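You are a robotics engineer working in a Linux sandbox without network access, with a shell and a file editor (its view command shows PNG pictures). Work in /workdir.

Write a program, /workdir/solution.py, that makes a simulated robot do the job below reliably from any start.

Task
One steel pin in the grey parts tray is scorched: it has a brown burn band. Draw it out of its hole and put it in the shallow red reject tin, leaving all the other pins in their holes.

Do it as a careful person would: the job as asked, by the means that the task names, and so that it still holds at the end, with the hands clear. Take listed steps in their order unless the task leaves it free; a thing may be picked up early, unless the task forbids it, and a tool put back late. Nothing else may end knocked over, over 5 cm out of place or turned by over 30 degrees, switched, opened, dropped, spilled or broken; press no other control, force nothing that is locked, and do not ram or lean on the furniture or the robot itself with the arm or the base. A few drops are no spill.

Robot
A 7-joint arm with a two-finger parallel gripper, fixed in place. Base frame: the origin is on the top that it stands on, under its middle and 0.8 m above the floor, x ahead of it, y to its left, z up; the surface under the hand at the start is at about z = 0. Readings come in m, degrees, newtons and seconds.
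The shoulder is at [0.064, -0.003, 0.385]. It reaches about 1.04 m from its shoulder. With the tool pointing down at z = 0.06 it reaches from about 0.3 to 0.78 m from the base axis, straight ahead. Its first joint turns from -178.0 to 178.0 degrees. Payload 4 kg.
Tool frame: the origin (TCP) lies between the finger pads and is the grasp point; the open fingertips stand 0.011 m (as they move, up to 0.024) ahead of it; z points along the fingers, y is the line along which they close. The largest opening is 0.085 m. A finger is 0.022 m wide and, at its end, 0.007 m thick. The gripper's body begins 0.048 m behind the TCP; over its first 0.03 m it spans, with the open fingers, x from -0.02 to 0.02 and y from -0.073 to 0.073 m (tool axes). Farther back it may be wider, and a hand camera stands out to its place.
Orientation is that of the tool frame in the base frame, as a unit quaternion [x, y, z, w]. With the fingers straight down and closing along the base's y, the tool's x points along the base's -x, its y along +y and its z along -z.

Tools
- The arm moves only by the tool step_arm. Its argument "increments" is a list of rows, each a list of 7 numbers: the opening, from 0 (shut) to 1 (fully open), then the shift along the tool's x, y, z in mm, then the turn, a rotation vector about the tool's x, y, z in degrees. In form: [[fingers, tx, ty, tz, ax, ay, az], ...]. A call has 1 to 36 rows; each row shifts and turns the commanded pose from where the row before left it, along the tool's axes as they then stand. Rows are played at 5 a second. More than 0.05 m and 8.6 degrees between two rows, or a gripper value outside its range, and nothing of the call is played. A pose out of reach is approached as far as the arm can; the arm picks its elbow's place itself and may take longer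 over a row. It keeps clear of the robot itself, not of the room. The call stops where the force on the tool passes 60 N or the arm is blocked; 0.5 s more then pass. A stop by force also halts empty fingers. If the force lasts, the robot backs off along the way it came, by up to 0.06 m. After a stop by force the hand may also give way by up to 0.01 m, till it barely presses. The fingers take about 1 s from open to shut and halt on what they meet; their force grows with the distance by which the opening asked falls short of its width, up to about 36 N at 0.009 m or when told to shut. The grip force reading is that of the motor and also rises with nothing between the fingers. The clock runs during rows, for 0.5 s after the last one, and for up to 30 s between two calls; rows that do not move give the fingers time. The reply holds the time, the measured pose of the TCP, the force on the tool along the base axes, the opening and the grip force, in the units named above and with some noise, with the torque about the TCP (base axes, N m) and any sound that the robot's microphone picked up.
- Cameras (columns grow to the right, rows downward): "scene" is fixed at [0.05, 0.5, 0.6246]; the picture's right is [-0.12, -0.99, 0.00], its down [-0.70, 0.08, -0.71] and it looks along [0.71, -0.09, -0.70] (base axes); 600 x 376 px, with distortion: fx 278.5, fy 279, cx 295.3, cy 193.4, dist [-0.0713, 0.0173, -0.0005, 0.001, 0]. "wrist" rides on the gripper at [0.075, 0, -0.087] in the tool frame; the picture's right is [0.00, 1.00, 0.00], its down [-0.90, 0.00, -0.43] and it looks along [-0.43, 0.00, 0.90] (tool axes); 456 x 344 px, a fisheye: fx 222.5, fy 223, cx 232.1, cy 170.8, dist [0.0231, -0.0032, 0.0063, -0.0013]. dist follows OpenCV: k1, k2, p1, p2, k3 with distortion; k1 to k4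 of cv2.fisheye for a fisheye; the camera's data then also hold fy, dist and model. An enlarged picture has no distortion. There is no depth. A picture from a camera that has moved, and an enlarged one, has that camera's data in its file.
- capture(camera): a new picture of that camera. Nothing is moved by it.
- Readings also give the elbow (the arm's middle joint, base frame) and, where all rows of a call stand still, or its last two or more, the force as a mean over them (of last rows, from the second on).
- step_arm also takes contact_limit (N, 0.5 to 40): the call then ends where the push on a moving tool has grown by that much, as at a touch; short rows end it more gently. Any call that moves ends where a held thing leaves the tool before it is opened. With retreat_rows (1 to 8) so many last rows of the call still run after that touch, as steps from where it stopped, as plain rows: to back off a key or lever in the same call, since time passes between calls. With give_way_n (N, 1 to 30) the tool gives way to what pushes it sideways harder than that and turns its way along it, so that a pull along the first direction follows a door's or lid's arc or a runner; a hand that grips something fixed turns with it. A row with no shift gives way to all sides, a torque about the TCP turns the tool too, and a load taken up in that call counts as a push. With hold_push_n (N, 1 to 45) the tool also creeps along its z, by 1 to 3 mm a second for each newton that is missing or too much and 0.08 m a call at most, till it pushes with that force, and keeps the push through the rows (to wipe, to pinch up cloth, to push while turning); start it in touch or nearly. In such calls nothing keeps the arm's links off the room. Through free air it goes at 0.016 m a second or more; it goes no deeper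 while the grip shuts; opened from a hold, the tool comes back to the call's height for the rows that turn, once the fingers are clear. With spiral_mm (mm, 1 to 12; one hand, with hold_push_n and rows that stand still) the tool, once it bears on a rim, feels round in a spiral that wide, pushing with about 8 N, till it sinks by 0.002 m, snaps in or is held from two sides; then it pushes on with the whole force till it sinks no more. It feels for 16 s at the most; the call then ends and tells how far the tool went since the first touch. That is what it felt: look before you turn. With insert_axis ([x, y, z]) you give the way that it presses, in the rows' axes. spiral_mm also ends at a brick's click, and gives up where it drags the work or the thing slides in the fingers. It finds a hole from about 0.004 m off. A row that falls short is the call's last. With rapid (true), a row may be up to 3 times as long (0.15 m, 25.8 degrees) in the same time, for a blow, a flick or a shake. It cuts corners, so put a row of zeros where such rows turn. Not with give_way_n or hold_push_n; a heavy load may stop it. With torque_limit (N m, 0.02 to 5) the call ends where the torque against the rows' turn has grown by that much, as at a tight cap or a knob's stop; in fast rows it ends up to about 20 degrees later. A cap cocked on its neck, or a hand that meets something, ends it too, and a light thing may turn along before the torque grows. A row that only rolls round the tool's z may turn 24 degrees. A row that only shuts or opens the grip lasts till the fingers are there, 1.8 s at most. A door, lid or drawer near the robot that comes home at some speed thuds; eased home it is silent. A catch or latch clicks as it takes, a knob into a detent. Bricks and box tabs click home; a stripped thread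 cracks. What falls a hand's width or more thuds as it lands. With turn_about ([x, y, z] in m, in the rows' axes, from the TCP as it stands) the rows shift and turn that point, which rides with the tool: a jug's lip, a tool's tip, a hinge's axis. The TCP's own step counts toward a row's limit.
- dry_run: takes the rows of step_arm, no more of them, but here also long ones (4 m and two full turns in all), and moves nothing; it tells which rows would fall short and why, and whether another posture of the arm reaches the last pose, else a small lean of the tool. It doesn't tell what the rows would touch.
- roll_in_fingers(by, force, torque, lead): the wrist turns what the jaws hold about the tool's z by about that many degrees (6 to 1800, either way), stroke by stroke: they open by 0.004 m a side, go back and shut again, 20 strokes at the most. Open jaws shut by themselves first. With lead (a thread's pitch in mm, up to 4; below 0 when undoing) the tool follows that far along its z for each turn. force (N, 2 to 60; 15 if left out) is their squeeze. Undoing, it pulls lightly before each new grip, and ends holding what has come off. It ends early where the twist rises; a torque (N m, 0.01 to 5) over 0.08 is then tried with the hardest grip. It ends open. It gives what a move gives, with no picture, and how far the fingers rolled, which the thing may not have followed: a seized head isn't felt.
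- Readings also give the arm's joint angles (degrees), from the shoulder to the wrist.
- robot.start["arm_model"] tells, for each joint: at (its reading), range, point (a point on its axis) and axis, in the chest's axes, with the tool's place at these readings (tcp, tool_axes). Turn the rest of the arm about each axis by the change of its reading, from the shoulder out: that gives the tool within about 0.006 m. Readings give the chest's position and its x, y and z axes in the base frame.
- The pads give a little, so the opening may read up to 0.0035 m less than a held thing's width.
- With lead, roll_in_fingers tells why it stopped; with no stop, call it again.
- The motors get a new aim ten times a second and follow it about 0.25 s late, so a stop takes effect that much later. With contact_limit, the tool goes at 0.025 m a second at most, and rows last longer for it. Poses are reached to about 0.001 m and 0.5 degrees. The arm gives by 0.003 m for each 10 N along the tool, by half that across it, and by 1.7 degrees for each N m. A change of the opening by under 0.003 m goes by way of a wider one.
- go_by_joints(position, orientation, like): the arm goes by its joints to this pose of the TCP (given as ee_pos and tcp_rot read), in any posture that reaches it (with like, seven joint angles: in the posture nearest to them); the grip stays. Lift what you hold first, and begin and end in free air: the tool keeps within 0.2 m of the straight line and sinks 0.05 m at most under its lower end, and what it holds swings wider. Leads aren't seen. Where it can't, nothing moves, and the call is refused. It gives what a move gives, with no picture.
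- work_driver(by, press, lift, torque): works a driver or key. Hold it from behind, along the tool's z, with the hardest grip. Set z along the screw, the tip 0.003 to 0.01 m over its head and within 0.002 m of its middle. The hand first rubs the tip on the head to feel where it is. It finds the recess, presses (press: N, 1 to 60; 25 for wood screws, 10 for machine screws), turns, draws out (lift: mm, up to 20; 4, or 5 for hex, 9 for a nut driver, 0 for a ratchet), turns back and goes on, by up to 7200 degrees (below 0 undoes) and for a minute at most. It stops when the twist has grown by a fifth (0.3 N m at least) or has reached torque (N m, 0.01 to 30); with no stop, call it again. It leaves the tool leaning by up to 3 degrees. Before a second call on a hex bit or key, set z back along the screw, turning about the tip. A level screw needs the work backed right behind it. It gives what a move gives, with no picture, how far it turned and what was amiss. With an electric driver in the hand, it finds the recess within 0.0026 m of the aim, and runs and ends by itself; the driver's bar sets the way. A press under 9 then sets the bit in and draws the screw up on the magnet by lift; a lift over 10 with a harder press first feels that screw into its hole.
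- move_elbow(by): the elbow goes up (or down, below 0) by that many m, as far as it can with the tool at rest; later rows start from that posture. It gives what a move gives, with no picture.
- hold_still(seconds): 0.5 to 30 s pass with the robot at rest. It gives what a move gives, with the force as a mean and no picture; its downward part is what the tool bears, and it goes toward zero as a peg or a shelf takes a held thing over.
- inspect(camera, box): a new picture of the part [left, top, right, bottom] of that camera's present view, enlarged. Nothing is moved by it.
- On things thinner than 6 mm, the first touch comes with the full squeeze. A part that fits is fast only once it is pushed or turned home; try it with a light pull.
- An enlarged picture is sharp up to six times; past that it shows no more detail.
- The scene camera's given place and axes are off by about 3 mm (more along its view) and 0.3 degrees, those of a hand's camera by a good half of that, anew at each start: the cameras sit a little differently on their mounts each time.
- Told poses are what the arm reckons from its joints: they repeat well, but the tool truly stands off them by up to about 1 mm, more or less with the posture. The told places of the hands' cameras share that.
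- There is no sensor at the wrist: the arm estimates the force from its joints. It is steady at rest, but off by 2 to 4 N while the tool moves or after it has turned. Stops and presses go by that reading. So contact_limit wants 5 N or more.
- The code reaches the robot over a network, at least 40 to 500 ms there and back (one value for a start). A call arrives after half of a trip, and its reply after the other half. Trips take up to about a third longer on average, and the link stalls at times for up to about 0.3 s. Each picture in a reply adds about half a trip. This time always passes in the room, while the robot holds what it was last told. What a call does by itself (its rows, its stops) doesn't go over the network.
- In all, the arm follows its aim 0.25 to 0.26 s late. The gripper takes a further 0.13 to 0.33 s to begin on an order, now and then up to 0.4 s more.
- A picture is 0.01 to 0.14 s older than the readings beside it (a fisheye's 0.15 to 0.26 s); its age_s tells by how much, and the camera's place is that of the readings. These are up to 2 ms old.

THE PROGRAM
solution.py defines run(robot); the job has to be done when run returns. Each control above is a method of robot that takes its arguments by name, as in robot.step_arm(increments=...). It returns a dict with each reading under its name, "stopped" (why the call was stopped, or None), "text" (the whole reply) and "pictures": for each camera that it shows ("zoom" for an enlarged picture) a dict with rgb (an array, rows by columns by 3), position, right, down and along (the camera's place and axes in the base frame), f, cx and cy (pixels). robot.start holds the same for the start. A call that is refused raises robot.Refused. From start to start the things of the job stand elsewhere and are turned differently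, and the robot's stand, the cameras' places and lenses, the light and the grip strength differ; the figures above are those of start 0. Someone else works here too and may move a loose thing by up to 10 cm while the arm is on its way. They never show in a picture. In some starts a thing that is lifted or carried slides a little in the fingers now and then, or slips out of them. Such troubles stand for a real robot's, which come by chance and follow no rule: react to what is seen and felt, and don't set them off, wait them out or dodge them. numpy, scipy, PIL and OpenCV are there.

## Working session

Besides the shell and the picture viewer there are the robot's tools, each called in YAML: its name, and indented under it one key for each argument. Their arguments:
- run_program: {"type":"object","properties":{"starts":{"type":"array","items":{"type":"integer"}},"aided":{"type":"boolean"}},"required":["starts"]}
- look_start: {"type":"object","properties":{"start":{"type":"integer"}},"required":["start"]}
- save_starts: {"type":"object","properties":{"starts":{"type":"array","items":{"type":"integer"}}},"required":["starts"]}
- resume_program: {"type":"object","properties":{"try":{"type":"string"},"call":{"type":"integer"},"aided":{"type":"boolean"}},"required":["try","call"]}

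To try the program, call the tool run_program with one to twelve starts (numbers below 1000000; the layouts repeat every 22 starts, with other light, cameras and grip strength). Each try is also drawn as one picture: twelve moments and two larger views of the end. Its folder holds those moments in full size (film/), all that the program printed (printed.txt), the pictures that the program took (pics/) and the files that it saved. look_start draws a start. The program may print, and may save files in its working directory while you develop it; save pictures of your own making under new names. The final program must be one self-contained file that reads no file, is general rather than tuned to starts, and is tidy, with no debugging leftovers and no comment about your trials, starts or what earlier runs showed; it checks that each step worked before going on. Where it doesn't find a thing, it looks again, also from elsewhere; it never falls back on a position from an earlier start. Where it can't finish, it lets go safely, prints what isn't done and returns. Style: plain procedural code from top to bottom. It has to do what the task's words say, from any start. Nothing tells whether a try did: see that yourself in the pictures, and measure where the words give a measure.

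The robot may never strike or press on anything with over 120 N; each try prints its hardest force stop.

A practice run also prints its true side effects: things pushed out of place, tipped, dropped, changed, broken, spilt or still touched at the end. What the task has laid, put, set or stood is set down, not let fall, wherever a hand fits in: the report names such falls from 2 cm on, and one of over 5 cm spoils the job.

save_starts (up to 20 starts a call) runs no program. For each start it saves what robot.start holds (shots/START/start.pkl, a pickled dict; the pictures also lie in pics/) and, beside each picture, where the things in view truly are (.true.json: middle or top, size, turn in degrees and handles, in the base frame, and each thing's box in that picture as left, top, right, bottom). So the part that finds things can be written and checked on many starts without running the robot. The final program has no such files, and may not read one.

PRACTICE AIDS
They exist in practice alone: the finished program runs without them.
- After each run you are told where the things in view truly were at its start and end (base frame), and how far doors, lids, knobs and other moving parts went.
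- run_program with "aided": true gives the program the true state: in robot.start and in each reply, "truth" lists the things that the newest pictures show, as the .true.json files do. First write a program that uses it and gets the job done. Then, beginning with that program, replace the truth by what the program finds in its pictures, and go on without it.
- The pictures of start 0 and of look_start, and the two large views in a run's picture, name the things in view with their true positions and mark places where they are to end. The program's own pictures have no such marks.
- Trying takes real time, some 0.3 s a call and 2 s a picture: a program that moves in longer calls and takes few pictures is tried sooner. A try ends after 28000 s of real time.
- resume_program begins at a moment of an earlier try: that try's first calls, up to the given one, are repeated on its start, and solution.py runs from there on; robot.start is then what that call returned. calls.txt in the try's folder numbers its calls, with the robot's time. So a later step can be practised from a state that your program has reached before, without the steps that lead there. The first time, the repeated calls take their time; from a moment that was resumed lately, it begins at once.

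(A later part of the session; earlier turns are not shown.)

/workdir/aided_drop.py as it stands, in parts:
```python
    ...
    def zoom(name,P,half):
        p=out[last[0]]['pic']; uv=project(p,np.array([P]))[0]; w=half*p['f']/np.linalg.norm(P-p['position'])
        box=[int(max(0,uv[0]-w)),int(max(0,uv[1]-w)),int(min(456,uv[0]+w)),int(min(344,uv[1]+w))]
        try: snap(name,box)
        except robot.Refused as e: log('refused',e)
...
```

View /tmp/m.png

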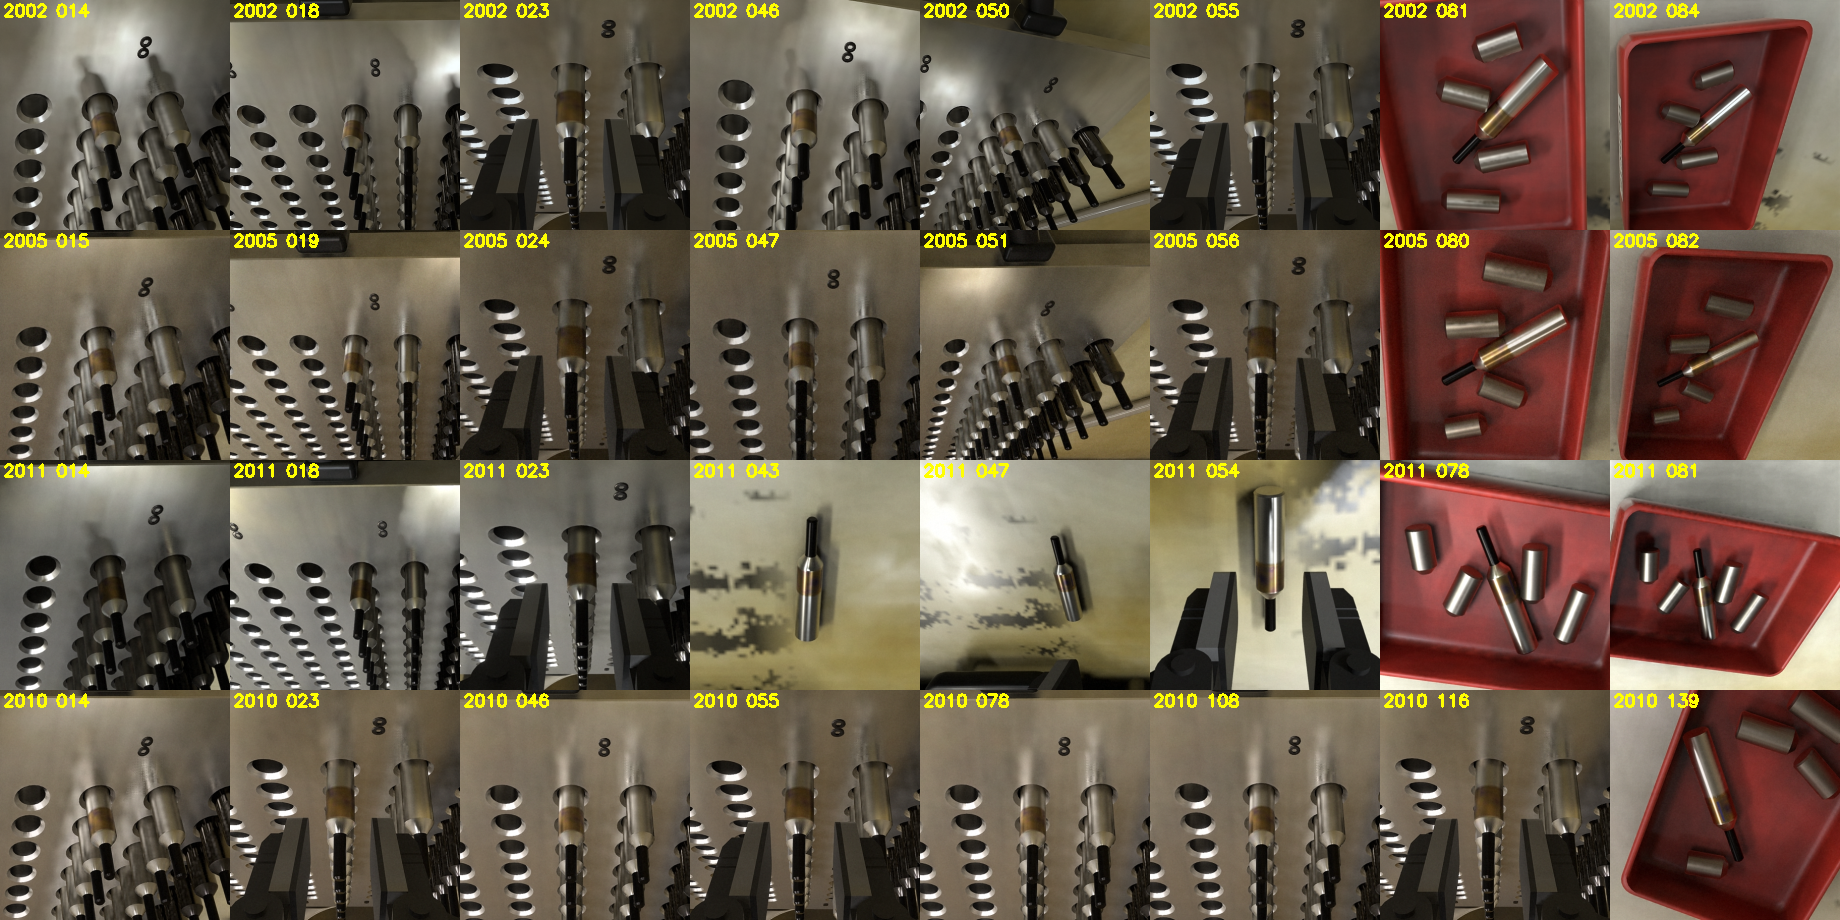

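run_program:
  starts: [31007,42118,53229,64340,75451,86562,97673,108784,219895,330906]

```text
start 31007: the program ran to its end; ended at 105 s after 45 calls; force stops 0; side effects: none; picture: runs/035_start31007/film.png
truly, at the start (base frame, m): scorched pin middle [0.451, 0.614, 0.056], turned 57.0 degrees; reject tin middle [0.146, 0.662, 0.018], turned 72.0 degrees; reset button middle [-0.255, 0.133, 0.375], slid to -0.0 (shut 0.0, open 0.004); cell lamp switch middle [-0.255, 0.128, 0.27], turned to 35.0 degrees (shut -35.0, open 35.0); collet switch middle [-0.255, 0.128, 0.455], turned to -35.0 degrees (shut -35.0, open 35.0); stop button middle [-0.327, 0.133, 0.375], slid to -0.0 (shut 0.0, open 0.004); emergency stop button middle [-0.297, 0.114, 0.19], slid to 0.0 (shut 0.0, open 0.008); coolant switch middle [-0.327, 0.128, 0.455], turned to -35.0 degrees (shut -35.0, open 35.0); start button middle [-0.399, 0.133, 0.375], slid to -0.0 (shut 0.0, open 0.004); main switch middle [-0.393, 0.129, 0.22], turned to 90.0 degrees (shut 0.0, open 90.0); program switch middle [-0.399, 0.128, 0.455], turned to -35.0 degrees (shut -35.0, open 35.0); pin rack middle [0.18, 0.315, 0.013], turned 0.0 degrees
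truly, at the end (base frame, m): scorched pin middle [0.158, 0.671, 0.01], turned 37.0 degrees; reject tin middle [0.146, 0.662, 0.018], turned 72.0 degrees; broken pin stub middle [0.144, 0.637, 0.01], turned 55.0 degrees; broken pin stub middle [0.124, 0.628, 0.01], turned 86.0 degrees; broken pin stub middle [0.14, 0.667, 0.01], turned 73.0 degrees; broken pin stub middle [0.168, 0.694, 0.01], turned 63.0 degrees; steel pin middle [0.45, 0.646, 0.056], turned 47.0 degrees; pin rack middle [0.18, 0.315, 0.013], turned 0.0 degrees; steel pin middle [0.45, 0.678, 0.056], turned 37.0 degrees; steel pin middle [0.471, 0.614, 0.056], turned 94.0 degrees; steel pin middle [0.471, 0.646, 0.056], turned 84.0 degrees; steel pin middle [0.47, 0.678, 0.056], turned 74.0 degrees; steel pin middle [0.491, 0.615, 0.056], turned 131.0 degrees; steel pin middle [0.491, 0.647, 0.056], turned 121.0 degrees; steel pin middle [0.49, 0.678, 0.056], turned 111.0 degrees; steel pin middle [0.512, 0.615, 0.056], turned 168.0 degrees
truly, parts that move: reset button slides from 0 (shut) to 4 (open) mm: -0 at the start, -0 to -0 on the way, -0 at the end; cell lamp switch turns from -35 (shut) to 35 (open) degrees: 35 at the start, 35 to 35 on the way, 35 at the end; collet switch turns from -35 (shut) to 35 (open) degrees: -35 at the start, -35 to -35 on the way, -35 at the end; stop button slides from 0 (shut) to 4 (open) mm: -0 at the start, -0 to -0 on the way, -0 at the end; emergency stop button slides from 0 (shut) to 8 (open) mm: 0 at the start, 0 to 0 on the way, 0 at the end; coolant switch turns from -35 (shut) to 35 (open) degrees: -35 at the start, -35 to -35 on the way, -35 at the end; start button slides from 0 (shut) to 4 (open) mm: -0 at the start, -0 to -0 on the way, -0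 at the end; main switch turns from 0 (shut) to 90 (open) degrees: 90 at the start, 90 to 90 on the way, 90 at the end
Done: the scorched pin lies in the reject tin.

start 42118: the program ran to its end; ended at 190 s after 91 calls; force stops 0; side effects: none; picture: runs/035_start42118/film.png
truly, at the start (base frame, m): scorched pin middle [0.501, 0.614, 0.056], turned 57.0 degrees; reject tin middle [0.206, 0.655, 0.018], turned -152.0 degrees
truly, at the end (base frame, m): scorched pin middle [0.205, 0.655, 0.01], turned 59.0 degrees; reject tin middle [0.206, 0.655, 0.018], turned -152.0 degrees; broken pin stub middle [0.196, 0.642, 0.01], turned -146.0 degrees; broken pin stub middle [0.168, 0.647, 0.01], turned -161.0 degrees; broken pin stub middle [0.245, 0.664, 0.01], turned -138.0 degrees; broken pin stub middle [0.219, 0.671, 0.01], turned -171.0 degrees; pin rack middle [0.23, 0.315, 0.013], turned 0.0 degrees; steel pin middle [0.5, 0.646, 0.056], turned 47.0 degrees; steel pin middle [0.5, 0.678, 0.056], turned 37.0 degrees; steel pin middle [0.521, 0.614, 0.056], turned 94.0 degrees; steel pin middle [0.521, 0.646, 0.056], turned 84.0 degrees; steel pin middle [0.52, 0.678, 0.056], turned 74.0 degrees; steel pin middle [0.541, 0.615, 0.056], turned 131.0 degrees; steel pin middle [0.541, 0.647, 0.056], turned 121.0 degrees; steel pin middle [0.54, 0.678, 0.056], turned 111.0 degrees; steel pin middle [0.562, 0.615, 0.056], turned 168.0 degrees
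Done: the scorched pin lies in the reject tin.

start 53229: the program ran to its end; ended at 84 s after 43 calls; force stops 0; side effects: none; picture: runs/035_start53229/film.png
truly, at the start (base frame, m): scorched pin middle [0.501, 0.614, 0.056], turned 57.0 degrees; reject tin middle [0.331, 0.565, 0.018], turned 103.0 degrees; broken pin stub middle [0.33, 0.525, 0.01], turned 117.0 degrees; broken pin stub middle [0.342, 0.549, 0.01], turned 83.0 degrees; broken pin stub middle [0.321, 0.578, 0.01], turned 108.0 degrees; pin rack middle [0.23, 0.315, 0.013], turned 0.0 degrees; broken pin stub middle [0.334, 0.604, 0.01], turned 94.0 degrees; steel pin middle [0.521, 0.614, 0.056], turned 94.0 degrees; steel pin middle [0.5, 0.646, 0.056], turned 47.0 degrees; steel pin middle [0.541, 0.615, 0.056], turned 131.0 degrees; steel pin middle [0.521, 0.646, 0.056], turned 84.0 degrees; steel pin middle [0.5, 0.678, 0.056], turned 37.0 degrees; steel pin middle [0.562, 0.615, 0.056], turned 168.0 degrees; steel pin middle [0.541, 0.647, 0.056], turned 121.0 degrees; steel pin middle [0.52, 0.678, 0.056], turned 74.0 degrees; steel pin middle [0.582, 0.615, 0.056], turned -155.0 degrees
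truly, at the end (base frame, m): scorched pin middle [0.325, 0.548, 0.01], turned 54.0 degrees; reject tin middle [0.331, 0.565, 0.018], turned 102.0 degrees; broken pin stub middle [0.334, 0.604, 0.01], turned 93.0 degrees; broken pin stub middle [0.321, 0.578, 0.01], turned 108.0 degrees; broken pin stub middle [0.345, 0.553, 0.01], turned 75.0 degrees; broken pin stub middle [0.33, 0.525, 0.01], turned 116.0 degrees; steel pin middle [0.5, 0.646, 0.056], turned 47.0 degrees; steel pin middle [0.5, 0.678, 0.056], turned 37.0 degrees; steel pin middle [0.521, 0.614, 0.056], turned 94.0 degrees; steel pin middle [0.521, 0.646, 0.056], turned 84.0 degrees; steel pin middle [0.52, 0.678, 0.056], turned 74.0 degrees; steel pin middle [0.541, 0.615, 0.056], turned 131.0 degrees; steel pin middle [0.541, 0.647, 0.056], turned 121.0 degrees; steel pin middle [0.54, 0.678, 0.056], turned 111.0 degrees; steel pin middle [0.562, 0.615, 0.056], turned 168.0 degrees; steel pin middle [0.561, 0.647, 0.056], turned 158.0 degrees
Done: the scorched pin lies in the reject tin.

start 64340: the program ran to its end; ended at 96 s after 41 calls; force stops 0; side effects: none; picture: runs/035_start64340/film.png
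truly, at the start (base frame, m): scorched pin middle [0.614, -0.551, 0.056], turned -33.0 degrees; reject tin middle [0.592, -0.323, 0.018], turned 29.0 degrees
truly, at the end (base frame, m): scorched pin middle [0.571, -0.323, 0.01], turned -21.0 degrees; reject tin middle [0.592, -0.323, 0.018], turned 29.0 degrees; broken pin stub middle [0.63, -0.315, 0.01], turned 20.0 degrees; broken pin stub middle [0.582, -0.34, 0.01], turned 2.0 degrees; broken pin stub middle [0.601, -0.31, 0.01], turned 35.0 degrees; broken pin stub middle [0.54, -0.343, 0.01], turned -143.0 degrees; steel pin middle [0.646, -0.55, 0.056], turned -43.0 degrees; steel pin middle [0.678, -0.55, 0.056], turned -53.0 degrees; steel pin middle [0.646, -0.571, 0.056], turned -6.0 degrees; steel pin middle [0.614, -0.571, 0.056], turned 4.0 degrees; steel pin middle [0.678, -0.57, 0.056], turned -16.0 degrees; steel pin middle [0.646, -0.591, 0.056], turned 31.0 degrees; steel pin middle [0.615, -0.592, 0.056], turned 41.0 degrees; steel pin middle [0.678, -0.59, 0.056], turned 21.0 degrees; steel pin middle [0.647, -0.611, 0.056], turned 68.0 degrees; steel pin middle [0.615, -0.612, 0.056], turned 78.0 degrees
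Done: the scorched pin lies in the reject tin.

start 75451: the program ran to its end; ended at 82 s after 42 calls; force stops 0; side effects: none; picture: runs/035_start75451/film.png
truly, at the start (base frame, m): scorched pin middle [0.451, 0.614, 0.056], turned 57.0 degrees; reject tin middle [0.13, 0.64, 0.018], turned -41.0 degrees; pin rack middle [0.18, 0.315, 0.013], turned 0.0 degrees
truly, at the end (base frame, m): scorched pin middle [0.134, 0.619, 0.014], turned 77.0 degrees; reject tin middle [0.13, 0.64, 0.018], turned -41.0 degrees; broken pin stub middle [0.147, 0.636, 0.01], turned -24.0 degrees; broken pin stub middle [0.107, 0.673, 0.01], turned -27.0 degrees; broken pin stub middle [0.111, 0.646, 0.01], turned -61.0 degrees; broken pin stub middle [0.151, 0.607, 0.01], turned -50.0 degrees; steel pin middle [0.45, 0.678, 0.056], turned 37.0 degrees; steel pin middle [0.45, 0.646, 0.056], turned 47.0 degrees; steel pin middle [0.47, 0.678, 0.056], turned 74.0 degrees; steel pin middle [0.471, 0.646, 0.056], turned 84.0 degrees; steel pin middle [0.471, 0.614, 0.056], turned 94.0 degrees; steel pin middle [0.49, 0.678, 0.056], turned 111.0 degrees; steel pin middle [0.491, 0.647, 0.056], turned 121.0 degrees; steel pin middle [0.491, 0.615, 0.056], turned 131.0 degrees; steel pin middle [0.511, 0.679, 0.056], turned 148.0 degrees; steel pin middle [0.511, 0.647, 0.056], turned 158.0 degrees
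Done: the scorched pin lies in the reject tin.

start 86562: the program ran to its end; ended at 80 s after 41 calls; force stops 0; side effects: none; picture: runs/035_start86562/film.png
truly, at the start (base frame, m): scorched pin middle [0.501, 0.614, 0.056], turned 57.0 degrees; reject tin middle [0.245, 0.5, 0.018], turned -142.0 degrees
truly, at the end (base frame, m): scorched pin middle [0.24, 0.505, 0.01], turned 72.0 degrees; reject tin middle [0.245, 0.5, 0.018], turned -142.0 degrees; broken pin stub middle [0.238, 0.484, 0.01], turned -133.0 degrees; broken pin stub middle [0.281, 0.516, 0.01], turned -128.0 degrees; broken pin stub middle [0.257, 0.518, 0.01], turned -160.0 degrees; broken pin stub middle [0.209, 0.485, 0.01], turned -151.0 degrees; pin rack middle [0.23, 0.315, 0.013], turned 0.0 degrees; steel pin middle [0.521, 0.614, 0.056], turned 94.0 degrees; steel pin middle [0.5, 0.646, 0.056], turned 47.0 degrees; steel pin middle [0.541, 0.615, 0.056], turned 131.0 degrees; steel pin middle [0.521, 0.646, 0.056], turned 84.0 degrees; steel pin middle [0.5, 0.678, 0.056], turned 37.0 degrees; steel pin middle [0.562, 0.615, 0.056], turned 168.0 degrees; steel pin middle [0.541, 0.647, 0.056], turned 121.0 degrees; steel pin middle [0.52, 0.678, 0.056], turned 74.0 degrees; steel pin middle [0.561, 0.647, 0.056], turned 158.0 degrees
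Done: the scorched pin lies in the reject tin.

start 97673: the program ran to its end; ended at 88 s after 42 calls; force stops 0; side effects: none; picture: runs/035_start97673/film.png
truly, at the start (base frame, m): scorched pin middle [0.614, -0.551, 0.056], turned -33.0 degrees; reject tin middle [0.679, -0.313, 0.018], turned -146.0 degrees; collet switch middle [0.128, 0.155, 0.455], turned to -35.0 degrees (shut -35.0, open 35.0); stop button middle [0.133, 0.227, 0.375], slid to -0.0 (shut 0.0, open 0.004)
truly, at the end (base frame, m): scorched pin middle [0.687, -0.318, 0.019], turned -31.0 degrees; reject tin middle [0.679, -0.313, 0.018], turned -146.0 degrees; broken pin stub middle [0.642, -0.325, 0.01], turned -155.0 degrees; broken pin stub middle [0.671, -0.327, 0.01], turned -140.0 degrees; broken pin stub middle [0.685, -0.297, 0.01], turned -166.0 degrees; broken pin stub middle [0.719, -0.3, 0.01], turned -133.0 degrees; steel pin middle [0.646, -0.55, 0.056], turned -43.0 degrees; steel pin middle [0.678, -0.55, 0.056], turned -53.0 degrees; steel pin middle [0.614, -0.571, 0.056], turned 4.0 degrees; steel pin middle [0.646, -0.571, 0.056], turned -6.0 degrees; steel pin middle [0.678, -0.57, 0.056], turned -16.0 degrees; steel pin middle [0.615, -0.592, 0.056], turned 41.0 degrees; steel pin middle [0.646, -0.591, 0.056], turned 31.0 degrees; steel pin middle [0.678, -0.59, 0.056], turned 21.0 degrees; steel pin middle [0.615, -0.612, 0.056], turned 78.0 degrees; steel pin middle [0.647, -0.611, 0.056], turned 68.0 degrees
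truly, parts that move: collet switch turns from -35 (shut) to 35 (open) degrees: -35 at the start, -35 to -35 on the way, -35 at the end; stop button slides from 0 (shut) to 4 (open) mm: -0 at the start, -0 to -0 on the way, -0 at the end
Done: the scorched pin lies in the reject tin.

start 108784: the program ran to its end; ended at 84 s after 41 calls; force stops 0; side effects: none; picture: runs/035_start108784/film.png
truly, at the start (base frame, m): scorched pin middle [0.501, 0.614, 0.056], turned 57.0 degrees; reject tin middle [0.195, 0.692, 0.018], turned 90.0 degrees; broken pin stub middle [0.185, 0.653, 0.01], turned 104.0 degrees; pin rack middle [0.23, 0.315, 0.013], turned 0.0 degrees; broken pin stub middle [0.203, 0.674, 0.01], turned 70.0 degrees; broken pin stub middle [0.188, 0.706, 0.01], turned 96.0 degrees; broken pin stub middle [0.206, 0.73, 0.01], turned 81.0 degrees
truly, at the end (base frame, m): scorched pin middle [0.185, 0.673, 0.01], turned 38.0 degrees; reject tin middle [0.195, 0.692, 0.018], turned 90.0 degrees; broken pin stub middle [0.188, 0.637, 0.01], turned -80.0 degrees; broken pin stub middle [0.205, 0.676, 0.01], turned 69.0 degrees; broken pin stub middle [0.188, 0.706, 0.01], turned 96.0 degrees; broken pin stub middle [0.206, 0.73, 0.01], turned 81.0 degrees; pin rack middle [0.23, 0.315, 0.013], turned 0.0 degrees; steel pin middle [0.5, 0.646, 0.056], turned 47.0 degrees; steel pin middle [0.5, 0.678, 0.056], turned 37.0 degrees; steel pin middle [0.521, 0.614, 0.056], turned 94.0 degrees; steel pin middle [0.521, 0.646, 0.056], turned 84.0 degrees; steel pin middle [0.52, 0.678, 0.056], turned 74.0 degrees; steel pin middle [0.541, 0.647, 0.056], turned 121.0 degrees; steel pin middle [0.54, 0.678, 0.056],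 turned 111.0 degrees; steel pin middle [0.562, 0.615, 0.056], turned 168.0 degrees; steel pin middle [0.561, 0.679, 0.056], turned 148.0 degrees
Done: the scorched pin lies in the reject tin.

start 219895: the program ran to its end; ended at 88 s after 42 calls; force stops 0; side effects: none; picture: runs/035_start219895/film.png
truly, at the start (base frame, m): scorched pin middle [0.614, -0.551, 0.056], turned -33.0 degrees; reject tin middle [0.477, -0.208, 0.018], turned 66.0 degrees; broken pin stub middle [0.502, -0.178, 0.01], turned 57.0 degrees; broken pin stub middle [0.477, -0.192, 0.01], turned 72.0 degrees; broken pin stub middle [0.477, -0.228, 0.01], turned 46.0 degrees; broken pin stub middle [0.452, -0.239, 0.01], turned 80.0 degrees; pin rack middle [0.315, -0.28, 0.013], turned -90.0 degrees
truly, at the end (base frame, m): scorched pin middle [0.462, -0.221, 0.01], turned 17.0 degrees; reject tin middle [0.477, -0.208, 0.018], turned 66.0 degrees; broken pin stub middle [0.484, -0.23, 0.01], turned 41.0 degrees; broken pin stub middle [0.502, -0.178, 0.01], turned 57.0 degrees; broken pin stub middle [0.477, -0.192, 0.01], turned 72.0 degrees; broken pin stub middle [0.452, -0.242, 0.01], turned 79.0 degrees; pin rack middle [0.315, -0.28, 0.013], turned -90.0 degrees; steel pin middle [0.646, -0.55, 0.056], turned -43.0 degrees; steel pin middle [0.614, -0.571, 0.056], turned 4.0 degrees; steel pin middle [0.678, -0.55, 0.056], turned -53.0 degrees; steel pin middle [0.646, -0.571, 0.056], turned -6.0 degrees; steel pin middle [0.678, -0.57, 0.056], turned -16.0 degrees; steel pin middle [0.615, -0.591, 0.056], turned 41.0 degrees; steel pin middle [0.647, -0.591, 0.056], turned 31.0 degrees; steel pin middle [0.678, -0.59, 0.056], turned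 21.0 degrees; steel pin middle [0.615, -0.612, 0.056], turned 78.0 degrees
Done: the scorched pin lies in the reject tin.

start 330906: the program ran to its end; ended at 88 s after 44 calls; force stops 0; side effects: none; picture: runs/035_start330906/film.png
truly, at the start (base frame, m): scorched pin middle [0.451, 0.614, 0.056], turned 57.0 degrees; reject tin middle [0.185, 0.595, 0.018], turned -17.0 degrees; pin rack middle [0.18, 0.315, 0.013], turned 0.0 degrees; broken pin stub middle [0.165, 0.593, 0.01], turned -37.0 degrees; broken pin stub middle [0.151, 0.616, 0.01], turned -3.0 degrees
truly, at the end (base frame, m): scorched pin middle [0.195, 0.579, 0.014], turned 95.0 degrees; reject tin middle [0.185, 0.595, 0.018], turned -17.0 degrees; broken pin stub middle [0.202, 0.599, 0.01], turned -10.0 degrees; broken pin stub middle [0.218, 0.573, 0.01], turned -26.0 degrees; broken pin stub middle [0.151, 0.616, 0.01], turned -3.0 degrees; broken pin stub middle [0.162, 0.596, 0.01], turned -39.0 degrees; steel pin middle [0.45, 0.646, 0.056], turned 47.0 degrees; steel pin middle [0.45, 0.678, 0.056], turned 37.0 degrees; steel pin middle [0.471, 0.646, 0.056], turned 84.0 degrees; steel pin middle [0.47, 0.678, 0.056], turned 74.0 degrees; steel pin middle [0.471, 0.614, 0.056], turned 94.0 degrees; steel pin middle [0.491, 0.647, 0.056], turned 121.0 degrees; steel pin middle [0.49, 0.678, 0.056], turned 111.0 degrees; steel pin middle [0.491, 0.615, 0.056], turned 131.0 degrees; steel pin middle [0.511, 0.647, 0.056], turned 158.0 degrees; steel pin middle [0.512, 0.615, 0.056], turned 168.0 degrees
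Done: the scorched pin lies in the reject tin.
```

```bash
cd /workdir && cat > /tmp/m.py <<'E'
import glob,cv2,numpy as np,os
r='035_start42118'
fs=sorted(glob.glob(f'runs/{r}/pics/*zoom.png'))[1:]
ims=[]
for f in fs:
    im=cv2.resize(cv2.imread(f),(250,250),interpolation=cv2.INTER_AREA)
    cv2.putText(im,os.path.basename(f)[:3],(3,16),0,.55,(0,255,255),2); ims.append(im)
ims+=[np.zeros_like(ims[0])]*(-len(ims)%6)
rows=[np.hstack(ims[i:i+6]) for i in range(0,len(ims),6)]
cv2.imwrite('/tmp/m.png',np.vstack(rows))
E
python /tmp/m.py; awk '{printf "%s:%s%s ",$1,$2,($4=="step_arm"?"":substr($4,1,1))}' runs/035_start42118/calls.txt; echo; ls runs/035_start108784/film runs/035_start108784/pics | tr '\n' ' '; md5sum solution.py runs/035_start42118/solution.py
```

```text
1:0.1i 2:10.4 3:11.3 4:11.4c 5:18.4 6:19.4 7:19.6c 8:21.0 9:25.1 10:25.3c 11:27.3i 12:30.1 13:31.0 14:31.2i 15:39.0 16:40.5 17:43.2 18:43.4i 19:45.0 20:48.0 21:49.6 22:52.1 23:53.6 24:55.5 25:57.4 26:58.5 27:60.4 28:60.5c 29:65.7 30:69.6 31:70.5 32:70.7c 33:71.8 34:75.9 35:76.2c 36:78.1i 37:80.9 38:81.8 39:82.0i 40:89.9 41:92.1 42:94.8 43:95.0i 44:97.3 45:100.0 46:102.0 47:104.5 48:106.3 49:108.0 50:110.0 51:111.2 52:113.0 53:113.2c 54:118.2 55:122.2 56:123.1 57:123.3c 58:124.5 59:128.6 60:128.8c 61:130.6i 62:133.2 63:134.1 64:134.3i 65:142.1 66:143.7 67:146.3 68:146.6i 69:148.0 70:150.7 71:152.7 72:155.1 73:157.4 74:161.9 75:162.8 76:163.2c 77:166.4 78:167.3 79:169.1 80:171.4 81:173.7 82:174.8 83:177.0 84:177.2c 85:178.4 86:181.7 87:181.9c 88:183.5i 89:186.4 90:186.6i 91:189.6 
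runs/035_start108784/film: 00_0s.png 01_10s.png 02_18s.png 03_30s.png 04_38s.png 05_43s.png 06_50s.png 07_57s.png 08_63s.png 09_76s.png 10_84s.png 11_84s.png  runs/035_start108784/pics: 000_scene.json 000_scene.png 000_wrist.json 000_wrist.png 001_zoom.json 001_zoom.png 005_wrist.json 005_wrist.png 009_wrist.json 009_wrist.png 013_wrist.json 013_wrist.png 014_zoom.json 014_zoom.png 018_zoom.json 018_zoom.png 023_zoom.json 023_zoom.png 034_wrist.json 034_wrist.png 044_wrist.json 044_wrist.png 048_wrist.json 048_wrist.png 049_zoom.json 049_zoom.png 051_zoom.json 051_zoom.png a64bbb36a6e3c1203da77edbd7a42849  solution.py
a64bbb36a6e3c1203da77edbd7a42849  runs/035_start42118/solution.py
```

View /tmp/m.png

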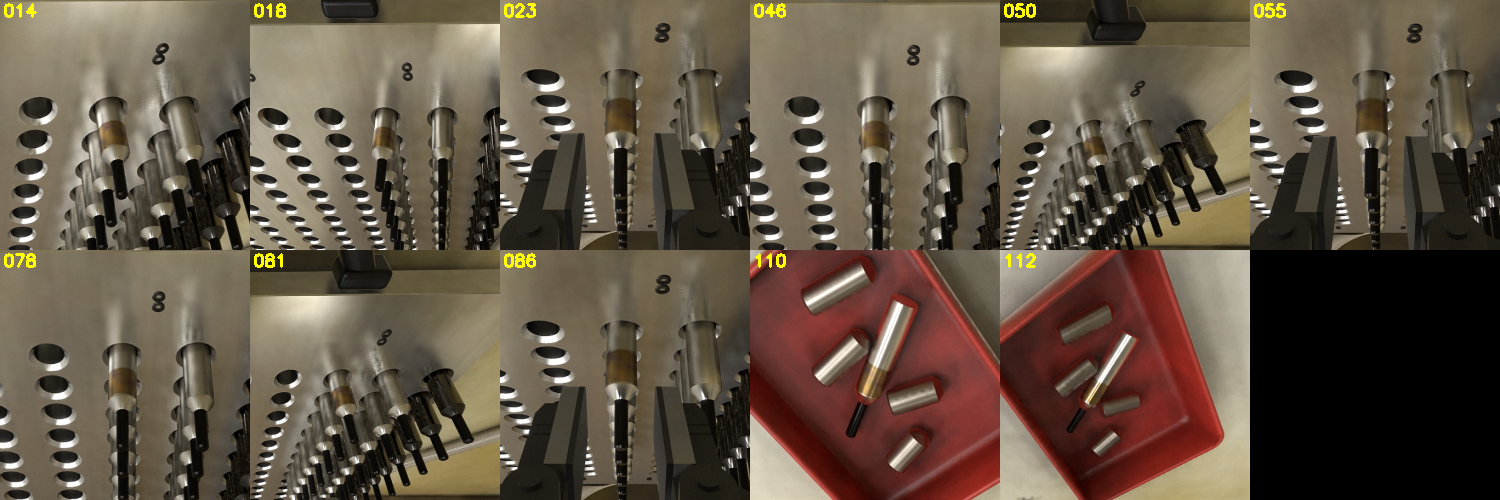

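View /workdir/runs/035_start108784/film.png

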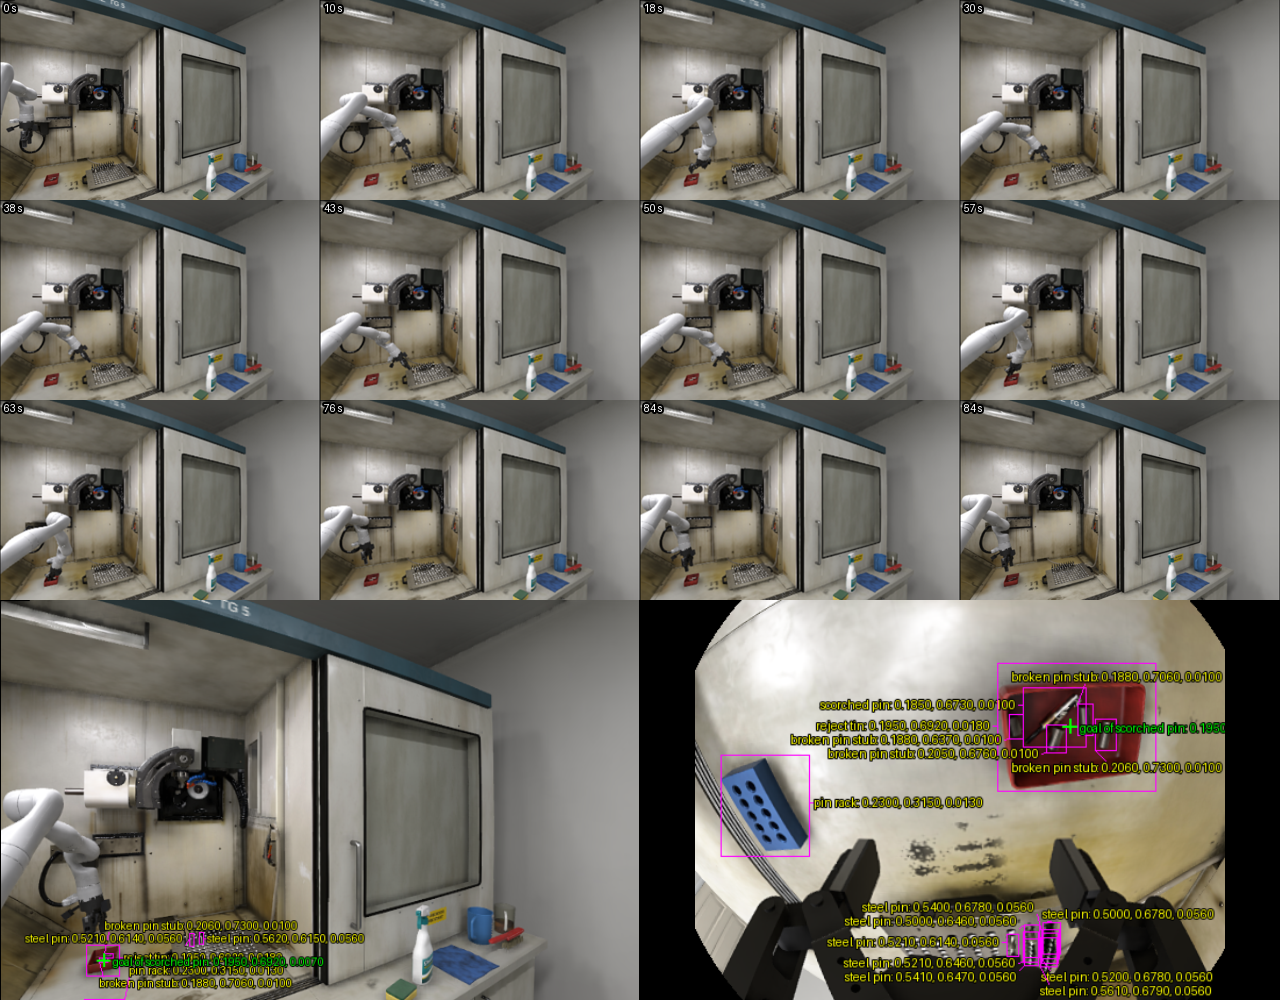

